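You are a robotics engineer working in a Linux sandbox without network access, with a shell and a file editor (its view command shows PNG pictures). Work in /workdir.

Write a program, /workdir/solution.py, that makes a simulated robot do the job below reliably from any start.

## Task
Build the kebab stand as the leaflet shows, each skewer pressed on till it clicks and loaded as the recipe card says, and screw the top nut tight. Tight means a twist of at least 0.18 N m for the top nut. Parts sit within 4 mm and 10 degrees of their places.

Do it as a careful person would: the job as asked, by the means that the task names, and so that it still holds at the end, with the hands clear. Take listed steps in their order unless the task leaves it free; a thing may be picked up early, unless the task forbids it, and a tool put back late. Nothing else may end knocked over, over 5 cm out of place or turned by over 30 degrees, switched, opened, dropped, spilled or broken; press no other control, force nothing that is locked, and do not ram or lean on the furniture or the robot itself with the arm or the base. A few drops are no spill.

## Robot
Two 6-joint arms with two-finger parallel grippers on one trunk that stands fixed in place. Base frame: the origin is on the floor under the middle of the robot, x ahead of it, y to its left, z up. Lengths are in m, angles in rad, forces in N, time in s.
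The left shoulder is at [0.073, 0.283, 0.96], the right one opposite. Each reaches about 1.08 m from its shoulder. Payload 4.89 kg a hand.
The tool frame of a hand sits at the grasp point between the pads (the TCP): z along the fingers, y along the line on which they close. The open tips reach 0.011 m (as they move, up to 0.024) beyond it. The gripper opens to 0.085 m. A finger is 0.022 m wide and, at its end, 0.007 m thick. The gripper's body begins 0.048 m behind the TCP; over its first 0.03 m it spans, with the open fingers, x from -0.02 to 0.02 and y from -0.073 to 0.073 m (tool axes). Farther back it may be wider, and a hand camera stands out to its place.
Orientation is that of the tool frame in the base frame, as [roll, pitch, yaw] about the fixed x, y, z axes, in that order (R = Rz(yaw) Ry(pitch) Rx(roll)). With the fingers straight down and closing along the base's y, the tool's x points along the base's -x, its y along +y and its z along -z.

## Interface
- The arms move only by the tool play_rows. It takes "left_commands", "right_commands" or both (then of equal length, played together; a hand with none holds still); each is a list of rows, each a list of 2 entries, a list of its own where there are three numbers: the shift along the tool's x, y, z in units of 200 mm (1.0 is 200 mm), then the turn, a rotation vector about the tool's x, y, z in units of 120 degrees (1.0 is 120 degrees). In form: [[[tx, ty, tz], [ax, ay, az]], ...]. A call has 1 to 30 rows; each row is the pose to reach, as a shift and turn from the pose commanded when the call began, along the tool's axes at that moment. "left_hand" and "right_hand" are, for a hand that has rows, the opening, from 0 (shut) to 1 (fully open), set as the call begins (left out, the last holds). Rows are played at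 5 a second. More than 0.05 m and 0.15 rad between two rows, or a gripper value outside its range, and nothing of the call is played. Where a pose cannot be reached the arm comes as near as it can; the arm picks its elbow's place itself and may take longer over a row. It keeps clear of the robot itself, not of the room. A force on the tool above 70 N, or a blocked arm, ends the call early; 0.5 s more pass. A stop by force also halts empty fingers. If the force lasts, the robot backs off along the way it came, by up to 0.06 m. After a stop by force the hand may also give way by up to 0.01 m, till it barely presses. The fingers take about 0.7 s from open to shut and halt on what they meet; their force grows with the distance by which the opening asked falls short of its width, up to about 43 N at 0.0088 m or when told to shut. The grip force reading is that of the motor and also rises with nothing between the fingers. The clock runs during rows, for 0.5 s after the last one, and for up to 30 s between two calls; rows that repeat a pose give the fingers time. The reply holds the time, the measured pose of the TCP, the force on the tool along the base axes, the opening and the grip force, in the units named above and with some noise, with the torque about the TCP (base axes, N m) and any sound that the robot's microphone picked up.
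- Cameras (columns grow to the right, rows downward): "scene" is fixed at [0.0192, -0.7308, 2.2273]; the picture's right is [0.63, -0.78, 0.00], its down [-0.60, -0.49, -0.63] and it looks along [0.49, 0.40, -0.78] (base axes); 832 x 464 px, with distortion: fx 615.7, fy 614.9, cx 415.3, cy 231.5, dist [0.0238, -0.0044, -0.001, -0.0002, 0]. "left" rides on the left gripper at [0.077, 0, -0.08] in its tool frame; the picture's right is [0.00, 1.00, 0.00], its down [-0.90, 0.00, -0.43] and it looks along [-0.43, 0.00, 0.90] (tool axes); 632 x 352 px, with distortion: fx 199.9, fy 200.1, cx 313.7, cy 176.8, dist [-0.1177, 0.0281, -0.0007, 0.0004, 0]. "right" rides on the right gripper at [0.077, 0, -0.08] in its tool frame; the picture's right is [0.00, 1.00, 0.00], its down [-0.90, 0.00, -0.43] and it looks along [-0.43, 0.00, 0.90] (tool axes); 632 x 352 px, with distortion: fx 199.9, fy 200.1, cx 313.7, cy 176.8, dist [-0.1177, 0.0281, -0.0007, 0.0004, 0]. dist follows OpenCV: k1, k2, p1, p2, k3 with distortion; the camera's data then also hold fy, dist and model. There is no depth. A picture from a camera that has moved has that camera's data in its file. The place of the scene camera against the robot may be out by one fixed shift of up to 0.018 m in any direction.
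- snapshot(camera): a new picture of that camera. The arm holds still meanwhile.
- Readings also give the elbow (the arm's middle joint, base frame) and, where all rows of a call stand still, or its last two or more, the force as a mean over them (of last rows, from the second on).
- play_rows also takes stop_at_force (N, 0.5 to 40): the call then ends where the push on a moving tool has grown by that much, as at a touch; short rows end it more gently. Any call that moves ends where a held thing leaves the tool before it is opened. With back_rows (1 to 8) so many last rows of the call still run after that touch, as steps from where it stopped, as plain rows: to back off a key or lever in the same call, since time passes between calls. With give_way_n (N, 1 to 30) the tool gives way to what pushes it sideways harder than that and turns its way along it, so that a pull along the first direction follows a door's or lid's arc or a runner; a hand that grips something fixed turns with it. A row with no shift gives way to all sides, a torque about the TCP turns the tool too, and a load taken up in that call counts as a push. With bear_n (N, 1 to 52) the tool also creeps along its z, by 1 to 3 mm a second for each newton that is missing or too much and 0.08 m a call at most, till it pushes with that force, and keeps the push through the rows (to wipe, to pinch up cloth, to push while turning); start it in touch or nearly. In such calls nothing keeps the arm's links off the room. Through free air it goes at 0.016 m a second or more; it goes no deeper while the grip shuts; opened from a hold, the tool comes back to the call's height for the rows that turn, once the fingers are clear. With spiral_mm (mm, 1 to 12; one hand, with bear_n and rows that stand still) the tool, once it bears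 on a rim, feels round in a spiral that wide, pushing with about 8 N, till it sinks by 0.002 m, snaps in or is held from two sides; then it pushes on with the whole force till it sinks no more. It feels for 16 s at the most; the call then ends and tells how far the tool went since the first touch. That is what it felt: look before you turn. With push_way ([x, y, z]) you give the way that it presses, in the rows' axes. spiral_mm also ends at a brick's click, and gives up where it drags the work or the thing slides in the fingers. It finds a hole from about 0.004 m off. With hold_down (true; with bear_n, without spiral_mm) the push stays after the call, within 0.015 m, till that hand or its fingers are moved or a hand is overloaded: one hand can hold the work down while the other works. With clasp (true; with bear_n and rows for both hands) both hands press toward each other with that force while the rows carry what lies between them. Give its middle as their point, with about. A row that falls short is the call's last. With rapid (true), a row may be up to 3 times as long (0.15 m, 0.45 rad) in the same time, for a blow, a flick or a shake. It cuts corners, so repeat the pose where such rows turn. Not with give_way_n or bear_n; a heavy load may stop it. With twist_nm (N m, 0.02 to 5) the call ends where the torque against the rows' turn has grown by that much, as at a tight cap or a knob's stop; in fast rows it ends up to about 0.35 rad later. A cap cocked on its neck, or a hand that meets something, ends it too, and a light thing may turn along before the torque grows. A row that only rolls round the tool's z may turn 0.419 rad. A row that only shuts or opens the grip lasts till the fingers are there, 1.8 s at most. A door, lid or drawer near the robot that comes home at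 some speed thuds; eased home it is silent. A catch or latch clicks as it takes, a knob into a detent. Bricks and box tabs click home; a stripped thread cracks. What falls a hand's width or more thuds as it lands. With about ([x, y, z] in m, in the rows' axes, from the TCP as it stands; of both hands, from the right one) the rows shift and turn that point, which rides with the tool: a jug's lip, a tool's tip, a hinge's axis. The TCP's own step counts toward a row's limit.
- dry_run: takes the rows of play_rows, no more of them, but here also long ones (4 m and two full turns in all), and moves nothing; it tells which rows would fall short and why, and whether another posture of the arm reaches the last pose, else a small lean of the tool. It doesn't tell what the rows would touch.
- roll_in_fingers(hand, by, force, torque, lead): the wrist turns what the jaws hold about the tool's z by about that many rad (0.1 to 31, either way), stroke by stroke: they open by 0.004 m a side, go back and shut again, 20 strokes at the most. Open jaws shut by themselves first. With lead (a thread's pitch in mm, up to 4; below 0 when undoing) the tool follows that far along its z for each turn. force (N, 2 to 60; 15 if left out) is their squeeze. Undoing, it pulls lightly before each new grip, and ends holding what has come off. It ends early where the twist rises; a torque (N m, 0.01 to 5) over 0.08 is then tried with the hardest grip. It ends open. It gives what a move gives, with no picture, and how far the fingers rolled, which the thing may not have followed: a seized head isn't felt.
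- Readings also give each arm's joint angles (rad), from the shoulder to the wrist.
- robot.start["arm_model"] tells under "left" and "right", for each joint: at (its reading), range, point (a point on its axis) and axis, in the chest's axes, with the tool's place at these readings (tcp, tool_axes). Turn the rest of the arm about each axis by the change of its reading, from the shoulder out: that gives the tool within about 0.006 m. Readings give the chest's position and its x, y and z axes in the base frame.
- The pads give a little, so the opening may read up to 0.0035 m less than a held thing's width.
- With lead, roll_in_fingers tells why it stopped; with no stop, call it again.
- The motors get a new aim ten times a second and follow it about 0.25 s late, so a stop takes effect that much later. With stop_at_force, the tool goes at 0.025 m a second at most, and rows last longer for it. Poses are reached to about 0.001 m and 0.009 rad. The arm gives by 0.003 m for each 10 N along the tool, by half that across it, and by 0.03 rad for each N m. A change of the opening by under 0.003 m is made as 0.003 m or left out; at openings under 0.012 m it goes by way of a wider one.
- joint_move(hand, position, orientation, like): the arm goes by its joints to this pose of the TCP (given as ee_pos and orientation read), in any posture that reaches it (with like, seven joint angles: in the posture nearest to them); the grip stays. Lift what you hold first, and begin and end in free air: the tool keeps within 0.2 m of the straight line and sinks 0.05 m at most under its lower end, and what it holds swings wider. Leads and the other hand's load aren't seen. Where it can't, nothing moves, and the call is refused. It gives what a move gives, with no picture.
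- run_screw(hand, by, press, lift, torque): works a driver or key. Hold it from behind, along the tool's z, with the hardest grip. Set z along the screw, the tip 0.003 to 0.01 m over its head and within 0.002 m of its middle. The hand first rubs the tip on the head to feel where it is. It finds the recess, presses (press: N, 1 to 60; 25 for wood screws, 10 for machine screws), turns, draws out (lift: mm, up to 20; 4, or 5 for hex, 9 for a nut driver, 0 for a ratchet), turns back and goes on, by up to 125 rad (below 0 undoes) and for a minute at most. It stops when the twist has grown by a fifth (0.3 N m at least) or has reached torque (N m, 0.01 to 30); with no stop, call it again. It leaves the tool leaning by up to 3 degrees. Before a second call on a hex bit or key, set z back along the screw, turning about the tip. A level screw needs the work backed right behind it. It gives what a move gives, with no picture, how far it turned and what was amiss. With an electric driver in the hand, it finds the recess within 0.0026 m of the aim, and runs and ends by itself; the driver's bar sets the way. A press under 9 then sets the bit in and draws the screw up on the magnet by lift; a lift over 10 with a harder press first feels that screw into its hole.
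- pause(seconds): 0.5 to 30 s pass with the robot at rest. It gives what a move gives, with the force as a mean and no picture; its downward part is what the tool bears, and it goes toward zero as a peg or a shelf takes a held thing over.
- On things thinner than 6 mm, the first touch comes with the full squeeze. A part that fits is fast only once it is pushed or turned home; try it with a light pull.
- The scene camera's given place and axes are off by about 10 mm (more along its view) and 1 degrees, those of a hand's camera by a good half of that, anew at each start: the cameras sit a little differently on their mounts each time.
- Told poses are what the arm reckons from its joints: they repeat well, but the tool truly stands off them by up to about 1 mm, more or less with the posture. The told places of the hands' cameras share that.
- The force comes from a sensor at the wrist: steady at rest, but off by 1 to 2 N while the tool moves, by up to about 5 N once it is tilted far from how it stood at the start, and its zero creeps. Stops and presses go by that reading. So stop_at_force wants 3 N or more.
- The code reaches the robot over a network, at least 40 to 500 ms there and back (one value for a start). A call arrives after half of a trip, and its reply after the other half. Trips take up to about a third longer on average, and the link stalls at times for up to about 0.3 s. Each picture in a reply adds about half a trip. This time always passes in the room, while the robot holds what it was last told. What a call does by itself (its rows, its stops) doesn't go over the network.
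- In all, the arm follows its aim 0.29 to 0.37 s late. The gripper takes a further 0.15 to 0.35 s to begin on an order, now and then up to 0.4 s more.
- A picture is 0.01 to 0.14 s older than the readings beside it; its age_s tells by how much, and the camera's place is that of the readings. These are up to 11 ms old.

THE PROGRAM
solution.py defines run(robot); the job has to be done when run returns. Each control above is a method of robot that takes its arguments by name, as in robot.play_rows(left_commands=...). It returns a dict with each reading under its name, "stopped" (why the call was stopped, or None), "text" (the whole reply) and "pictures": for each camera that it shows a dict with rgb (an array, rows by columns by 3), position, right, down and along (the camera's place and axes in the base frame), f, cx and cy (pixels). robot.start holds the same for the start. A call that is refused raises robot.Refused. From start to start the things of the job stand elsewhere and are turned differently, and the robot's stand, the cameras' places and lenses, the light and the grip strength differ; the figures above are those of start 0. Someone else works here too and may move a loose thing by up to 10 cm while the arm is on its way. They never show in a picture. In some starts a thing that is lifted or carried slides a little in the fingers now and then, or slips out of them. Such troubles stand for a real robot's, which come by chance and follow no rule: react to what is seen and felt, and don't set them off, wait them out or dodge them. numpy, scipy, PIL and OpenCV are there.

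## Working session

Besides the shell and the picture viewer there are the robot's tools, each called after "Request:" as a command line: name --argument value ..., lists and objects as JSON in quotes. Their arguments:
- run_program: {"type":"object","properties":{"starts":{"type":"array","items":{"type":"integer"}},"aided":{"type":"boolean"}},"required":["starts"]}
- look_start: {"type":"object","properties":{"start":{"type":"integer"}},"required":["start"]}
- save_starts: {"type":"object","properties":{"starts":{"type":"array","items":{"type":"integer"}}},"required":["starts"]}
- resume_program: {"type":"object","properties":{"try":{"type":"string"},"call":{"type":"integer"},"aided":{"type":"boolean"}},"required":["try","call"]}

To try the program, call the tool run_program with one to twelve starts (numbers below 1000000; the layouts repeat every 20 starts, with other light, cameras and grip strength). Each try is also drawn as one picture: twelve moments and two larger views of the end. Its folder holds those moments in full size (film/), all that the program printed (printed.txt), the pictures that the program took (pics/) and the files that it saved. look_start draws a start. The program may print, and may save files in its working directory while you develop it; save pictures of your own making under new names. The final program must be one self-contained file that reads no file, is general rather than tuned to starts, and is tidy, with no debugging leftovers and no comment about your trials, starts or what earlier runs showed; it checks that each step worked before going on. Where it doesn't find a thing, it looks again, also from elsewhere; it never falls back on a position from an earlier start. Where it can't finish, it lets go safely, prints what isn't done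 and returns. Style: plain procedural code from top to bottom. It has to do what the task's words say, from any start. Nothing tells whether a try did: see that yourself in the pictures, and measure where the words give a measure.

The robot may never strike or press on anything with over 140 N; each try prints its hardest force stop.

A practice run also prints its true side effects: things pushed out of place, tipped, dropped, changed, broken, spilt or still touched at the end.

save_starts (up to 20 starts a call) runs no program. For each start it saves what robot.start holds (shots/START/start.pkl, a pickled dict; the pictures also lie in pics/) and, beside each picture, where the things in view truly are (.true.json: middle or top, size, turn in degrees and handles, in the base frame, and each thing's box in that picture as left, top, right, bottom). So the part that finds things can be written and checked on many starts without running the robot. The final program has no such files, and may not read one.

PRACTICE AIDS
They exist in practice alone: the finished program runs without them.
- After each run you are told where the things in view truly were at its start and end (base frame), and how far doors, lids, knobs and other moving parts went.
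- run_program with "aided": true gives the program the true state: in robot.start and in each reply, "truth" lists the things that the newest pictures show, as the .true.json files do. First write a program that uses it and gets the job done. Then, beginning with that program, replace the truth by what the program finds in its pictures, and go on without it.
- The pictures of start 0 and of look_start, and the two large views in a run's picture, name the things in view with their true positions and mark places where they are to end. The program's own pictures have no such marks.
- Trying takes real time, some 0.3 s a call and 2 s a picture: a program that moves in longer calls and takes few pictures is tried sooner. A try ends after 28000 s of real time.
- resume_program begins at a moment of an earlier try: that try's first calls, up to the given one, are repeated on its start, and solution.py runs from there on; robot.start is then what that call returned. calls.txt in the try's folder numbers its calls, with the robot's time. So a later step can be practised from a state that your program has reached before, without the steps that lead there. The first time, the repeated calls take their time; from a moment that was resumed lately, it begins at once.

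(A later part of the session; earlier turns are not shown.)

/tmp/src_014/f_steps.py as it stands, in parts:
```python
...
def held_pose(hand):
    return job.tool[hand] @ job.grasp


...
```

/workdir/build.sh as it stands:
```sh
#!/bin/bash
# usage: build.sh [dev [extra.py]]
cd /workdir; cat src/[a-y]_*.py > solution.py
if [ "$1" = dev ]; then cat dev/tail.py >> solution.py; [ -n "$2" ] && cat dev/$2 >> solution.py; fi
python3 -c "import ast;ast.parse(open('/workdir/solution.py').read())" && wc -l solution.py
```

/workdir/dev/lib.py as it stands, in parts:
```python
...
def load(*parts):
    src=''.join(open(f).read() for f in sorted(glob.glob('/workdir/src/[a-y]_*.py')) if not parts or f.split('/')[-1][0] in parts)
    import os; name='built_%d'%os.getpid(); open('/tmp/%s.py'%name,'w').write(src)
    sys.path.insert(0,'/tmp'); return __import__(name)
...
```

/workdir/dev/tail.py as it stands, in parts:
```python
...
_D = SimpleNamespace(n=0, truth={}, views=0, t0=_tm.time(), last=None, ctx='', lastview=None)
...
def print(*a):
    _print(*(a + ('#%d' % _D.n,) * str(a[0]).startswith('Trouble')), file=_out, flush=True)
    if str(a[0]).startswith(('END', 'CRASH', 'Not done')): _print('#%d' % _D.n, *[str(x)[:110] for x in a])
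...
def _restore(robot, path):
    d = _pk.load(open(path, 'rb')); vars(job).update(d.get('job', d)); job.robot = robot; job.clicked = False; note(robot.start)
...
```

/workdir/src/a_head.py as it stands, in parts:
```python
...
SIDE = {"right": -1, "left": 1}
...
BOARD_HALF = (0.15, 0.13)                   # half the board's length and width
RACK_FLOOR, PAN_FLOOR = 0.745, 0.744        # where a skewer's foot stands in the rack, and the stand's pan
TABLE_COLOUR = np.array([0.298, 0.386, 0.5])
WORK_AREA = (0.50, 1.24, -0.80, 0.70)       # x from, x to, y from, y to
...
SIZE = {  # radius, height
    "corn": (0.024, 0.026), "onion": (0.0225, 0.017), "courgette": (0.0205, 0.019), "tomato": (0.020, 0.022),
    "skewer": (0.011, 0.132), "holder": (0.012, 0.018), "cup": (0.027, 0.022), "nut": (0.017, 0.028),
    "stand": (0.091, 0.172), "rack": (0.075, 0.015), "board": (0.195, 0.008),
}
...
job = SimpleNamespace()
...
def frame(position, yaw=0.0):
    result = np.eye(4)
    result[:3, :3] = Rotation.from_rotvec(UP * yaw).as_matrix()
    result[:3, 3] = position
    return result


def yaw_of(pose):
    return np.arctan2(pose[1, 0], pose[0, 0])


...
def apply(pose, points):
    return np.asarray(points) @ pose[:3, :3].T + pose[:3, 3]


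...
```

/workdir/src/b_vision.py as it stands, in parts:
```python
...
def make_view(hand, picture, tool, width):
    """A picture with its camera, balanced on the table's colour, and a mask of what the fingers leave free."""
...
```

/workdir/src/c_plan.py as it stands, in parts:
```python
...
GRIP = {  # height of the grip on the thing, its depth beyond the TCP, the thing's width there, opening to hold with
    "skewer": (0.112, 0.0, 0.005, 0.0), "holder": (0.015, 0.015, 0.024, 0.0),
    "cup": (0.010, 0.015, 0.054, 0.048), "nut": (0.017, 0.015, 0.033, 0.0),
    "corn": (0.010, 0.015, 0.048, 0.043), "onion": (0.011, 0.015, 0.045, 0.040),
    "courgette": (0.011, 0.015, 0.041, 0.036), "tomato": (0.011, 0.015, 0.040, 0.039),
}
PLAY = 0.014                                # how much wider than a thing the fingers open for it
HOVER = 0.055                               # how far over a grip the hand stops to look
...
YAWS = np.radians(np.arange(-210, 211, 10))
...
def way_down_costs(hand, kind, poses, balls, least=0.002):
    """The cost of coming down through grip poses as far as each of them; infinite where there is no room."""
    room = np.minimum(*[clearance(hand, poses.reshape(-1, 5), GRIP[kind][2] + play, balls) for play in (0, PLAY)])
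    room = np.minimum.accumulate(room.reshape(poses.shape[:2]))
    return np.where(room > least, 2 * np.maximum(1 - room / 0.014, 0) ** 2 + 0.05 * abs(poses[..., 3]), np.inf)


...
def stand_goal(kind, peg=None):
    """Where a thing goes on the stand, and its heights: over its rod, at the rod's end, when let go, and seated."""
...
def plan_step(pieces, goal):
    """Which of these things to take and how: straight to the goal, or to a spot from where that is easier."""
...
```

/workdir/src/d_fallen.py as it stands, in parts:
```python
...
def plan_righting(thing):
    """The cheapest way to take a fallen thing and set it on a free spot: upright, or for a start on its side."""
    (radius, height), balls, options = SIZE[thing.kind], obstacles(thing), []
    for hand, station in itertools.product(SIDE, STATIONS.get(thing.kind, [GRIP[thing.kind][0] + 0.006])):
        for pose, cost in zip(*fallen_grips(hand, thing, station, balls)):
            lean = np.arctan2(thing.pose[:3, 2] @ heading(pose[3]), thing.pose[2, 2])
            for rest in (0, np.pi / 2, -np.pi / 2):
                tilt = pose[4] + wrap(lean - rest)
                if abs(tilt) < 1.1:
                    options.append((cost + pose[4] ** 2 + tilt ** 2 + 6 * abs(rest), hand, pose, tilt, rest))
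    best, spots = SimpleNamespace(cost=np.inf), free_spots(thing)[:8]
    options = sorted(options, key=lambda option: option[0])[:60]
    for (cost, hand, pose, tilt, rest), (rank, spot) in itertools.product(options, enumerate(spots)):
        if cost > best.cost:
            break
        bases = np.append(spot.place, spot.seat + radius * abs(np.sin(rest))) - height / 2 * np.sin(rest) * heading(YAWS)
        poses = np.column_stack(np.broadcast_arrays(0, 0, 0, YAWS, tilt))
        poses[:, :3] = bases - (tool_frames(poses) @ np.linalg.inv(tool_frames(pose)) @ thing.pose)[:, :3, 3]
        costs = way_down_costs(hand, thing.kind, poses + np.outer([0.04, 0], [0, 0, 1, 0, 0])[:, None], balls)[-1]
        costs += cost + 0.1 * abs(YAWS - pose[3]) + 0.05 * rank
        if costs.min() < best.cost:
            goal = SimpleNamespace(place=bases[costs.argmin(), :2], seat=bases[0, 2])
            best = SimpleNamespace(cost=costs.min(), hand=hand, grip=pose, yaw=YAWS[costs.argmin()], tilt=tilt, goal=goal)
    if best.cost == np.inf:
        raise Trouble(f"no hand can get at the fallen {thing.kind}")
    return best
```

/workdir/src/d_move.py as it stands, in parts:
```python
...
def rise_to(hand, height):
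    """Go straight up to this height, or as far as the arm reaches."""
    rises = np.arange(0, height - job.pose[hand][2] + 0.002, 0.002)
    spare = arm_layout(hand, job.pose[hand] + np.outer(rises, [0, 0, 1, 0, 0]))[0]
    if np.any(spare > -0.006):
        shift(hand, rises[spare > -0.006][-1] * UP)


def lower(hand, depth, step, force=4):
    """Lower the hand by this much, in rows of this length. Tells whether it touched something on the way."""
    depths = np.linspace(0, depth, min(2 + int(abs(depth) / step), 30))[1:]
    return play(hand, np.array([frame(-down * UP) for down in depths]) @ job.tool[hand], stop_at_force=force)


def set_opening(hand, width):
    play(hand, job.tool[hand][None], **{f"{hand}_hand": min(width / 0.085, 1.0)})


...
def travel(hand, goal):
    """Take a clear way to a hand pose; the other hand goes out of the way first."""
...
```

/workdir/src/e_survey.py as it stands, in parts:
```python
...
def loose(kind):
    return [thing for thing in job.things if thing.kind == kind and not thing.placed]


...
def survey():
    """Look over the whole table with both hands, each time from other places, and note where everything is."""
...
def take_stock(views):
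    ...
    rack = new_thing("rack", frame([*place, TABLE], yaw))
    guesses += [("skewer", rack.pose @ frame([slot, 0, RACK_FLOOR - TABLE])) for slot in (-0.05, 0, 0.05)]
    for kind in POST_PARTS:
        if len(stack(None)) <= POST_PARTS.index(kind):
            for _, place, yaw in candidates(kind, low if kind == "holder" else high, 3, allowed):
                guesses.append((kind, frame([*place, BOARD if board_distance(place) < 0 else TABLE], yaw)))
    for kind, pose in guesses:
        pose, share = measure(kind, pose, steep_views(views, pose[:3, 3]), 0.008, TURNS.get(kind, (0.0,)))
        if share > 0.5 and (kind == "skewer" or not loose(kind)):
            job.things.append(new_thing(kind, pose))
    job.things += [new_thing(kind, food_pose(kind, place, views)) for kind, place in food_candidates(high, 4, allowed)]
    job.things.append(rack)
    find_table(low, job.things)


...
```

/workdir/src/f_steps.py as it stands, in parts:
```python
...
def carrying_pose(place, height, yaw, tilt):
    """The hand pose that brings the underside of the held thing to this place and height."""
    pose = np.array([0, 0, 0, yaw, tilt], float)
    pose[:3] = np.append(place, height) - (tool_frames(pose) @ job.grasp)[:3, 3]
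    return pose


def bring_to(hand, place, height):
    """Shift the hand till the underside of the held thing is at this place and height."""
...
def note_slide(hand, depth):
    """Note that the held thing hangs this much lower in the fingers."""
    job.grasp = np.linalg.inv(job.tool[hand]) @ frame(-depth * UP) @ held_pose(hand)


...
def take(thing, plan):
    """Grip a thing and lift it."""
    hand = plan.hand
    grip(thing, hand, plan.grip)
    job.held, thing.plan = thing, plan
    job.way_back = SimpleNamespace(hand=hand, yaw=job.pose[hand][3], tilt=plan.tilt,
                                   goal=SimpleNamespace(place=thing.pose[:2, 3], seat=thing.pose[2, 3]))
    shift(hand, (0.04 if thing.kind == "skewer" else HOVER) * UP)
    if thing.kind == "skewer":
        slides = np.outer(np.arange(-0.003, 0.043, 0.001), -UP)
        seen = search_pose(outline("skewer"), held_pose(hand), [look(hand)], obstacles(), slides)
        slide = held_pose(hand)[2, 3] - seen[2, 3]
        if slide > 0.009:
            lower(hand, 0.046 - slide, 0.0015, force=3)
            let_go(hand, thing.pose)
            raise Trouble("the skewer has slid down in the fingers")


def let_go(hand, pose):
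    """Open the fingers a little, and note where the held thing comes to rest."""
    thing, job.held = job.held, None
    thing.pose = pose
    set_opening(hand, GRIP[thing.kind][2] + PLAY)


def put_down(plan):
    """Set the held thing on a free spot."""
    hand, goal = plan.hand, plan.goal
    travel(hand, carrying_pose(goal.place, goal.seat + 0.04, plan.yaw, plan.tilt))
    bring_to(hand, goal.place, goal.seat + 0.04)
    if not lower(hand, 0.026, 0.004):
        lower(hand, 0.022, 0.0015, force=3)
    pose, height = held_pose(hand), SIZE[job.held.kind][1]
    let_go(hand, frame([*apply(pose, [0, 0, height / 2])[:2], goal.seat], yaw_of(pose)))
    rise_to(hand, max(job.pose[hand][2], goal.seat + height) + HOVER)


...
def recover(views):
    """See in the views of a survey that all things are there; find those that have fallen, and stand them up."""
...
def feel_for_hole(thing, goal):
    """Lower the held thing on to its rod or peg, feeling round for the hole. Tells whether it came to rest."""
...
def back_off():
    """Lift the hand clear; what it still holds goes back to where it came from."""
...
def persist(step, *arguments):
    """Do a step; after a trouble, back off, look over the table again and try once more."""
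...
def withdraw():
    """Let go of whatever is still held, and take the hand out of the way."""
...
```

```bash
cd /workdir && python3 - <<'E'
def sub(p,a,b):
    s=open(p).read(); assert s.count(a)==1,(p,a,s.count(a)); open(p,'w').write(s.replace(a,b))
sub('src/e_survey.py','''        if share > 0.5 and (kind == "skewer" or not loose(kind)):''','''        if share > 0.72 if kind == "skewer" else share > 0.5 and not loose(kind):''')
sub('src/f_steps.py','''            lower(hand, 0.046 - slide, 0.0015, force=3)
            let_go(hand, thing.pose)
''','''            note_slide(hand, slide)
            set_down(hand, job.way_back.goal)
''')
sub('src/f_steps.py','''def let_go(hand, pose):
    """Open the fingers a little, and note where the held thing comes to rest."""
    thing, job.held = job.held, None
    thing.pose = pose
    set_opening(hand, GRIP[thing.kind][2] + PLAY)


def put_down(plan):
    """Set the held thing on a free spot."""
    hand, goal = plan.hand, plan.goal
    travel(hand, carrying_pose(goal.place, goal.seat + 0.04, plan.yaw, plan.tilt))
    bring_to(hand, goal.place, goal.seat + 0.04)
    if not lower(hand, 0.026, 0.004):
        lower(hand, 0.022, 0.0015, force=3)
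    pose, height = held_pose(hand), SIZE[job.held.kind][1]
    let_go(hand, frame([*apply(pose, [0, 0, height / 2])[:2], goal.seat], yaw_of(pose)))
    rise_to(hand, max(job.pose[hand][2], goal.seat + height) + HOVER)
''','''def set_down(hand, goal):
    """Lower the held thing on to the spot or into the rack's hole under it, let go, and rise."""
    thing, height = job.held, SIZE[job.held.kind][1]
    if thing.kind == "skewer" and np.isclose(goal.seat, RACK_FLOOR):
        feel_for_hole(thing, SimpleNamespace(place=goal.place, entry=RACK_TOP, hover=held_pose(hand)[2, 3]))
    elif not lower(hand, max(held_pose(hand)[2, 3] - goal.seat - 0.014, 0.001), 0.004):
        lower(hand, 0.022, 0.0015, force=3)
    job.held, pose = None, held_pose(hand)
    thing.pose = frame([*apply(pose, [0, 0, height / 2])[:2], goal.seat], yaw_of(pose))
    set_opening(hand, GRIP[thing.kind][2] + PLAY)
    rise_to(hand, max(job.pose[hand][2], goal.seat + height) + HOVER)


def put_down(plan):
    """Carry the held thing to a free spot and leave it there."""
    hand, goal = plan.hand, plan.goal
    travel(hand, carrying_pose(goal.place, goal.seat + 0.04, plan.yaw, plan.tilt))
    bring_to(hand, goal.place, goal.seat + 0.04)
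    set_down(hand, goal)
''')
sub('src/a_head.py','''RACK_FLOOR, PAN_FLOOR = 0.745, 0.744        # where a skewer's foot stands in the rack, and the stand's pan
''','''RACK_FLOOR, RACK_TOP = 0.745, 0.755         # of the holes in which the skewers stand at first
PAN_FLOOR = 0.744
''')
sub('src/d_fallen.py','''        costs += cost + 0.1 * abs(YAWS - pose[3]) + 0.05 * rank
''','''        costs += cost + 0.1 * abs(YAWS - pose[3]) + 0.05 * rank
        if rest:        # it has to lie so that a hand that leans the other way can take it again
            next_grips = poses + [0, 0, 0, 0, -0.6 * rest - tilt] + np.outer([HOVER, 0.02], [0, 0, 1, 0, 0])[:, None]
            costs += np.minimum(*[way_down_costs(either, thing.kind, next_grips, balls)[-1] for either in SIDE])
''')
E
grep -n "let_go" src/*; grep -E "^Trouble: the skewer slipped" -B7 runs/052_start1005/log.txt | cut -c1-150 | head -9;  grep -E "^Trouble: the skewer slipped" -B5 -A3 runs/052_start1015/log.txt | cut -c1-150; cat dev/x3.py
```

```text
  #333 RIGHTING right [ 0.895 -0.519  0.769] yaw 0 tilt 0 -> yaw 0 tilt 5 at [ 0.854 -0.52 ] seat 0.751 cost 12.3 0s
  #334 t850 r hand=0.224 [ 0.9142 -0.539   0.9698] F [-0.4, -0.3, -1.0] Tz 0.01 w 0.0192 0.0  
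  #337 t865 r stop=3 [ 0.8957 -0.5191  0.7685] F [-0.2, -0.2, -0.8] Tz 0.03 w 0.0192 0.0  
  #338 t866 r hand=0.0 [ 0.8957 -0.519   0.7685] F [-0.2, -0.3, -0.9] Tz 0.03 w 0.0047 39.2  
  #339 t868 r  [ 0.8957 -0.519   0.7685] F [-0.1, -0.1, -0.5] Tz 0.03 w 0.0047 39.5  
  #340 t870 r  [ 0.8958 -0.5188  0.8238] F [-0.5, 0.1, -1.8] Tz 0.0 w 0.0 32.6 STOP  the held thing left the tool; the com 
  #341 t872 r  [ 0.8958 -0.5188  0.8237] F [-0.6, 0.2, -1.7] Tz -0.01 w 0.0 32.8  
Trouble: the skewer slipped out of the right hand. #341
--
  #53 t136 r  [ 0.7047 -0.4064  0.8571] F [0.1, -1.1, 0.9] Tz 0.01 w 0.0049 36.7  
  #54 measure skewer q0.93 moved [-0.3  0.3  0. ] 0.0 err [ -9.8 -98.6  -0. ] tilt 0
  #56 held skewer in take: err [ -9.6 -98.6  39.9] tilt 0
  #60 t150 r  [ 0.9694 -0.1522  0.9215] F [0.5, -1.4, 0.3] Tz 0.07 w 0.0 32.2 STOP  the held thing left the tool; the com 
  #61 t152 r  [ 0.9693 -0.1522  0.9216] F [0.2, -1.2, 0.7] Tz 0.05 w 0.0 32.0  
Trouble: the skewer slipped out of the right hand. #61
#61 real 174 BACK_OFF 
  #62 t153 r hand=0.165 [ 0.9693 -0.1522  0.9216] F [0.6, -1.4, 0.4] Tz 0.06 w 0.0139 0.1  
#63 real 175 SURVEY 
_rng = np.random.default_rng()
def _drop(kind, peg=None, share=None):
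    thing = fetch(kind, peg); plan = thing.plan; hand = plan.hand
    goal = carrying_pose(plan.goal.place, plan.goal.hover, plan.yaw, plan.tilt)
    way = [job.pose[hand]] + list(plan_way(hand, job.pose[hand], goal, job.width[hand], balls_of(kind, job.grasp)))
    poses = np.concatenate([between(a, b, 0.025)[1:] for a, b in zip(way, way[1:])])
    k = min(int(len(poses) * (_rng.uniform(0.15, 0.95) if share is None else share)), len(poses) - 2)
    for c in range(0, k, 25): play(hand, tool_frames(poses[c:min(k, c + 25)]))
    job.held = None; job.dropped.add(kind)
    nxt = poses[k:k + 4]
    ok = np.abs(np.diff(np.vstack([job.pose[hand], nxt])[:, 3:], axis=0)).max() < 0.14
    send(hand, tool_frames(nxt if ok else job.pose[hand][None]), **{hand + '_hand': (GRIP[kind][2] + 0.008) / 0.085})
    print('DROP', kind, '#%d' % _D.n, job.pose[hand], ok); wait(hand, 8); back_off()
_play = play
def play(hand, tools, **o):
    steps = np.linalg.inv(np.concatenate([job.tool[hand][None], tools[:-1]])) @ tools
    if Rotation.from_matrix(steps[:, :3, :3]).magnitude().max() > 0.145:
        for t in tools:
            mid = job.tool[hand].copy(); d = np.linalg.inv(mid) @ t; h = np.eye(4); h[:3, 3] = d[:3, 3] / 2; h[:3, :3] = Rotation.from_rotvec(Rotation.from_matrix(d[:3, :3]).as_rotvec() / 2).as_matrix()
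            _play(hand, np.array([mid @ h, t]), **o)
        return False
    return _play(hand, tools, **o)
def _test(kinds):
    def _run(robot):
        prepare(robot); travel('right', PARKED['right']); persist(survey); persist(learn_recipe); res = []
        for kind in kinds:
            try: _drop(kind, None if kind in POST_PARTS else int(_rng.integers(3)))
            except Trouble as e: print('Trouble', e)
            for attempt in range(3):
                try:
                    back_off(); recover(survey()); res.append(kind[:3] + str(attempt)); break
                except Trouble as e: print('Trouble', e)
            else:
                res.append(kind[:3] + 'FAIL'); break
        withdraw(); _D.res = ' '.join(res)
    return _run
def _verdict(robot): return _D.res
_run = _test(["skewer", "corn", "nut", "skewer", "tomato", "onion"])
```

```bash
cd /workdir && cat > dev/x9.py <<'E'
import glob as _gl
def _load(robot, run, n):
    fs = sorted(_gl.glob('/workdir/runs/%s/v*.pk' % run))
    _restore(robot, [f for f in fs if int(f[-7:-3]) <= n][-1]); _D.n = n
    ds = [_pk.load(open(f, 'rb')) for f in fs[:18]]
    job.first_views = [make_view(d['hand'], d['pic'], d['tool'], d['width']) for d in ds if d['ctx'] == 'survey']
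def _run(robot):
    _load(robot, '052_start1005', 190)
    for k in range(2):
        try: back_off(); recover(survey()); break
        except Trouble as e: print('Trouble', e)
    for k in range(3):
        sk = [t for t in loose('skewer') if t.pose[2, 3] > 0.743]
        plan, thing = plan_step(sk, stand_goal('skewer', 1)); take(thing, plan)
        job.way_back.goal.place = job.way_back.goal.place + [(0, 0), (0.0016, 0), (-0.0012, 0.0015)][k]
        back_off()
    persist(fit_skewer, 1); persist(fit_skewer, 2); withdraw()
def _verdict(robot): return ''
E
./build.sh dev x9.py
```

```text
1965 solution.py
```

Request:
resume_program --try "052_start1005" --call 190 --aided true

```text
start 1005: the program ran to its end; ended at 821 s after 149 calls; force stops 0; side effects: none; picture: runs/053_start1005/film.png
truly, at the start (base frame, m): kebab stand middle [0.84, -0.05, 0.826], turned -90.0 degrees; corn wheel middle [0.851, 0.111, 0.757], turned -7.0 degrees; onion round middle [0.982, -0.03, 0.748], turned -92.0 degrees; courgette round middle [1.03, 0.152, 0.749], turned 87.0 degrees; tomato chunk middle [0.935, 0.153, 0.759], turned 71.0 degrees; courgette round middle [0.694, 0.354, 0.757], turned 56.0 degrees; tomato chunk middle [0.795, 0.391, 0.759], turned 76.0 degrees; corn wheel middle [0.685, 0.263, 0.76], turned 87.0 degrees; onion round middle [0.681, 0.06, 0.748], turned 88.0 degrees; onion round middle [0.874, 0.36, 0.756], turned -43.0 degrees; courgette round middle [0.871, 0.225, 0.757], turned 123.0 degrees; tomato chunk middle [0.703, 0.139, 0.759], turned -36.0 degrees; corn wheel middle [0.991, 0.472, 0.753], turned 92.0 degrees; three-armed holder middle [0.851, -0.275, 0.749], turned 104.0 degrees; butter cup middle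 [0.809, -0.444, 0.751], turned -95.0 degrees; upright skewer middle [0.715, -0.234, 0.811], turned -91.0 degrees
truly, at the end (base frame, m): kebab stand middle [0.84, -0.05, 0.826], turned -90.0 degrees; corn wheel middle [0.851, 0.111, 0.757], turned -7.0 degrees; onion round middle [0.979, -0.104, 0.748], turned -95.0 degrees; courgette round middle [1.03, 0.152, 0.749], turned 87.0 degrees; tomato chunk middle [0.935, 0.153, 0.759], turned 71.0 degrees; courgette round middle [0.694, 0.354, 0.757], turned 56.0 degrees; tomato chunk middle [0.795, 0.391, 0.759], turned 76.0 degrees; corn wheel middle [0.685, 0.263, 0.76], turned 87.0 degrees; onion round middle [0.681, 0.06, 0.748], turned 88.0 degrees; onion round middle [0.874, 0.36, 0.756], turned -43.0 degrees; courgette round middle [0.871, 0.225, 0.757], turned 123.0 degrees; tomato chunk middle [0.703, 0.139, 0.759], turned -36.0 degrees; corn wheel middle [0.991, 0.472, 0.753], turned 92.0 degrees; three-armed holder middle [0.851, -0.275, 0.749], turned 104.0 degrees; butter cup middle [0.809, -0.444, 0.751], turned -95.0 degrees; upright skewer middle [0.715, -0.233, 0.811], turned -85.0 degrees
#339 CRASH Trouble('the skewer has slid down in the fingers')
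#339 END real 641
```

```bash
cd /workdir && grep -E "^ODD|FIND|RIGHTING|^Trouble" runs/053_start1005/log.txt | cut -c1-150; awk '/TAKE skewer/{f=1} f' runs/053_start1005/log.txt | grep -E "TAKE|stop=|hand=0.2" | cut -c1-120
```

```text
  #232 FIND skewer views 18 score 0.32 mid [ 0.78  -0.272  0.754] lean 102 az 7 err [ 66.5 -39.4 -56.8] tilt 0 33s
  #248 FIND skewer views 24 score 0.48 mid [ 0.778 -0.273  0.754] lean 101 az 7 err [0.3 0.3 0.4] tilt 102 17s
  #248 RIGHTING right [ 0.776 -0.273  0.772] yaw 7 tilt -15 -> yaw 80 tilt -4 at [ 0.909 -0.585] seat 0.751 cost 11.5 1s
  #274 FIND skewer views 6 score 0.80 mid [ 0.921 -0.519  0.748] lean 96 az 79 err [-0.9  0.6  0.7] tilt 95 5s
  #274 RIGHTING right [ 0.917 -0.543  0.771] yaw 79 tilt -45 -> yaw 80 tilt 51 at [ 0.92 -0.52] seat 0.740 cost 4.5 1s
#305 real 592 TAKE skewer [ 0.714 -0.234  0.745] right tilt 10 yaw 20 -> 20 stand rel 0.750 cost 0.9
  #308 t776 r hand=0.224 [ 0.7145 -0.2336  0.9121] F [-0.5, -0.4, -0.3] Tz 0.03 w 0.0192 0.0  
  #311 t781 r stop=4 [ 0.7151 -0.2334  0.8578] F [-0.5, 0.1, -0.7] Tz 0.04 w 0.0192 0.1  
  #321 t797 r stop=4 [ 0.713  -0.2326  0.8568] F [-0.2, -0.3, -0.2] Tz 0.03 w 0.0047 39.3 STOP  the force on the tool ch
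  #322 t798 r hand=0.224 [ 0.713  -0.2326  0.8568] F [-0.5, -0.5, -0.3] Tz 0.03 w 0.0187 0.0  
#323 real 621 TAKE skewer [ 0.714 -0.232  0.745] right tilt 10 yaw 20 -> 20 stand rel 0.750 cost 0.9
  #325 t803 r hand=0.224 [ 0.7134 -0.2319  0.9119] F [-0.2, 0.2, 0.2] Tz 0.02 w 0.0187 0.0  
  #328 t808 r stop=4 [ 0.7146 -0.233   0.8572] F [-0.5, -0.4, -0.4] Tz 0.03 w 0.0187 0.0  
  #337 t818 r stop=4 [ 0.7153 -0.2326  0.8975] F [-0.8, 0.4, -0.5] Tz -0.03 w 0.0021 35.5 STOP  the force on the tool ch
  #338 t819 r hand=0.224 [ 0.7153 -0.2326  0.8975] F [-0.7, 0.3, -0.9] Tz -0.02 w 0.0187 0.2  
```

```bash
cd /workdir && ./build.sh dev
```

```text
1947 solution.py
```

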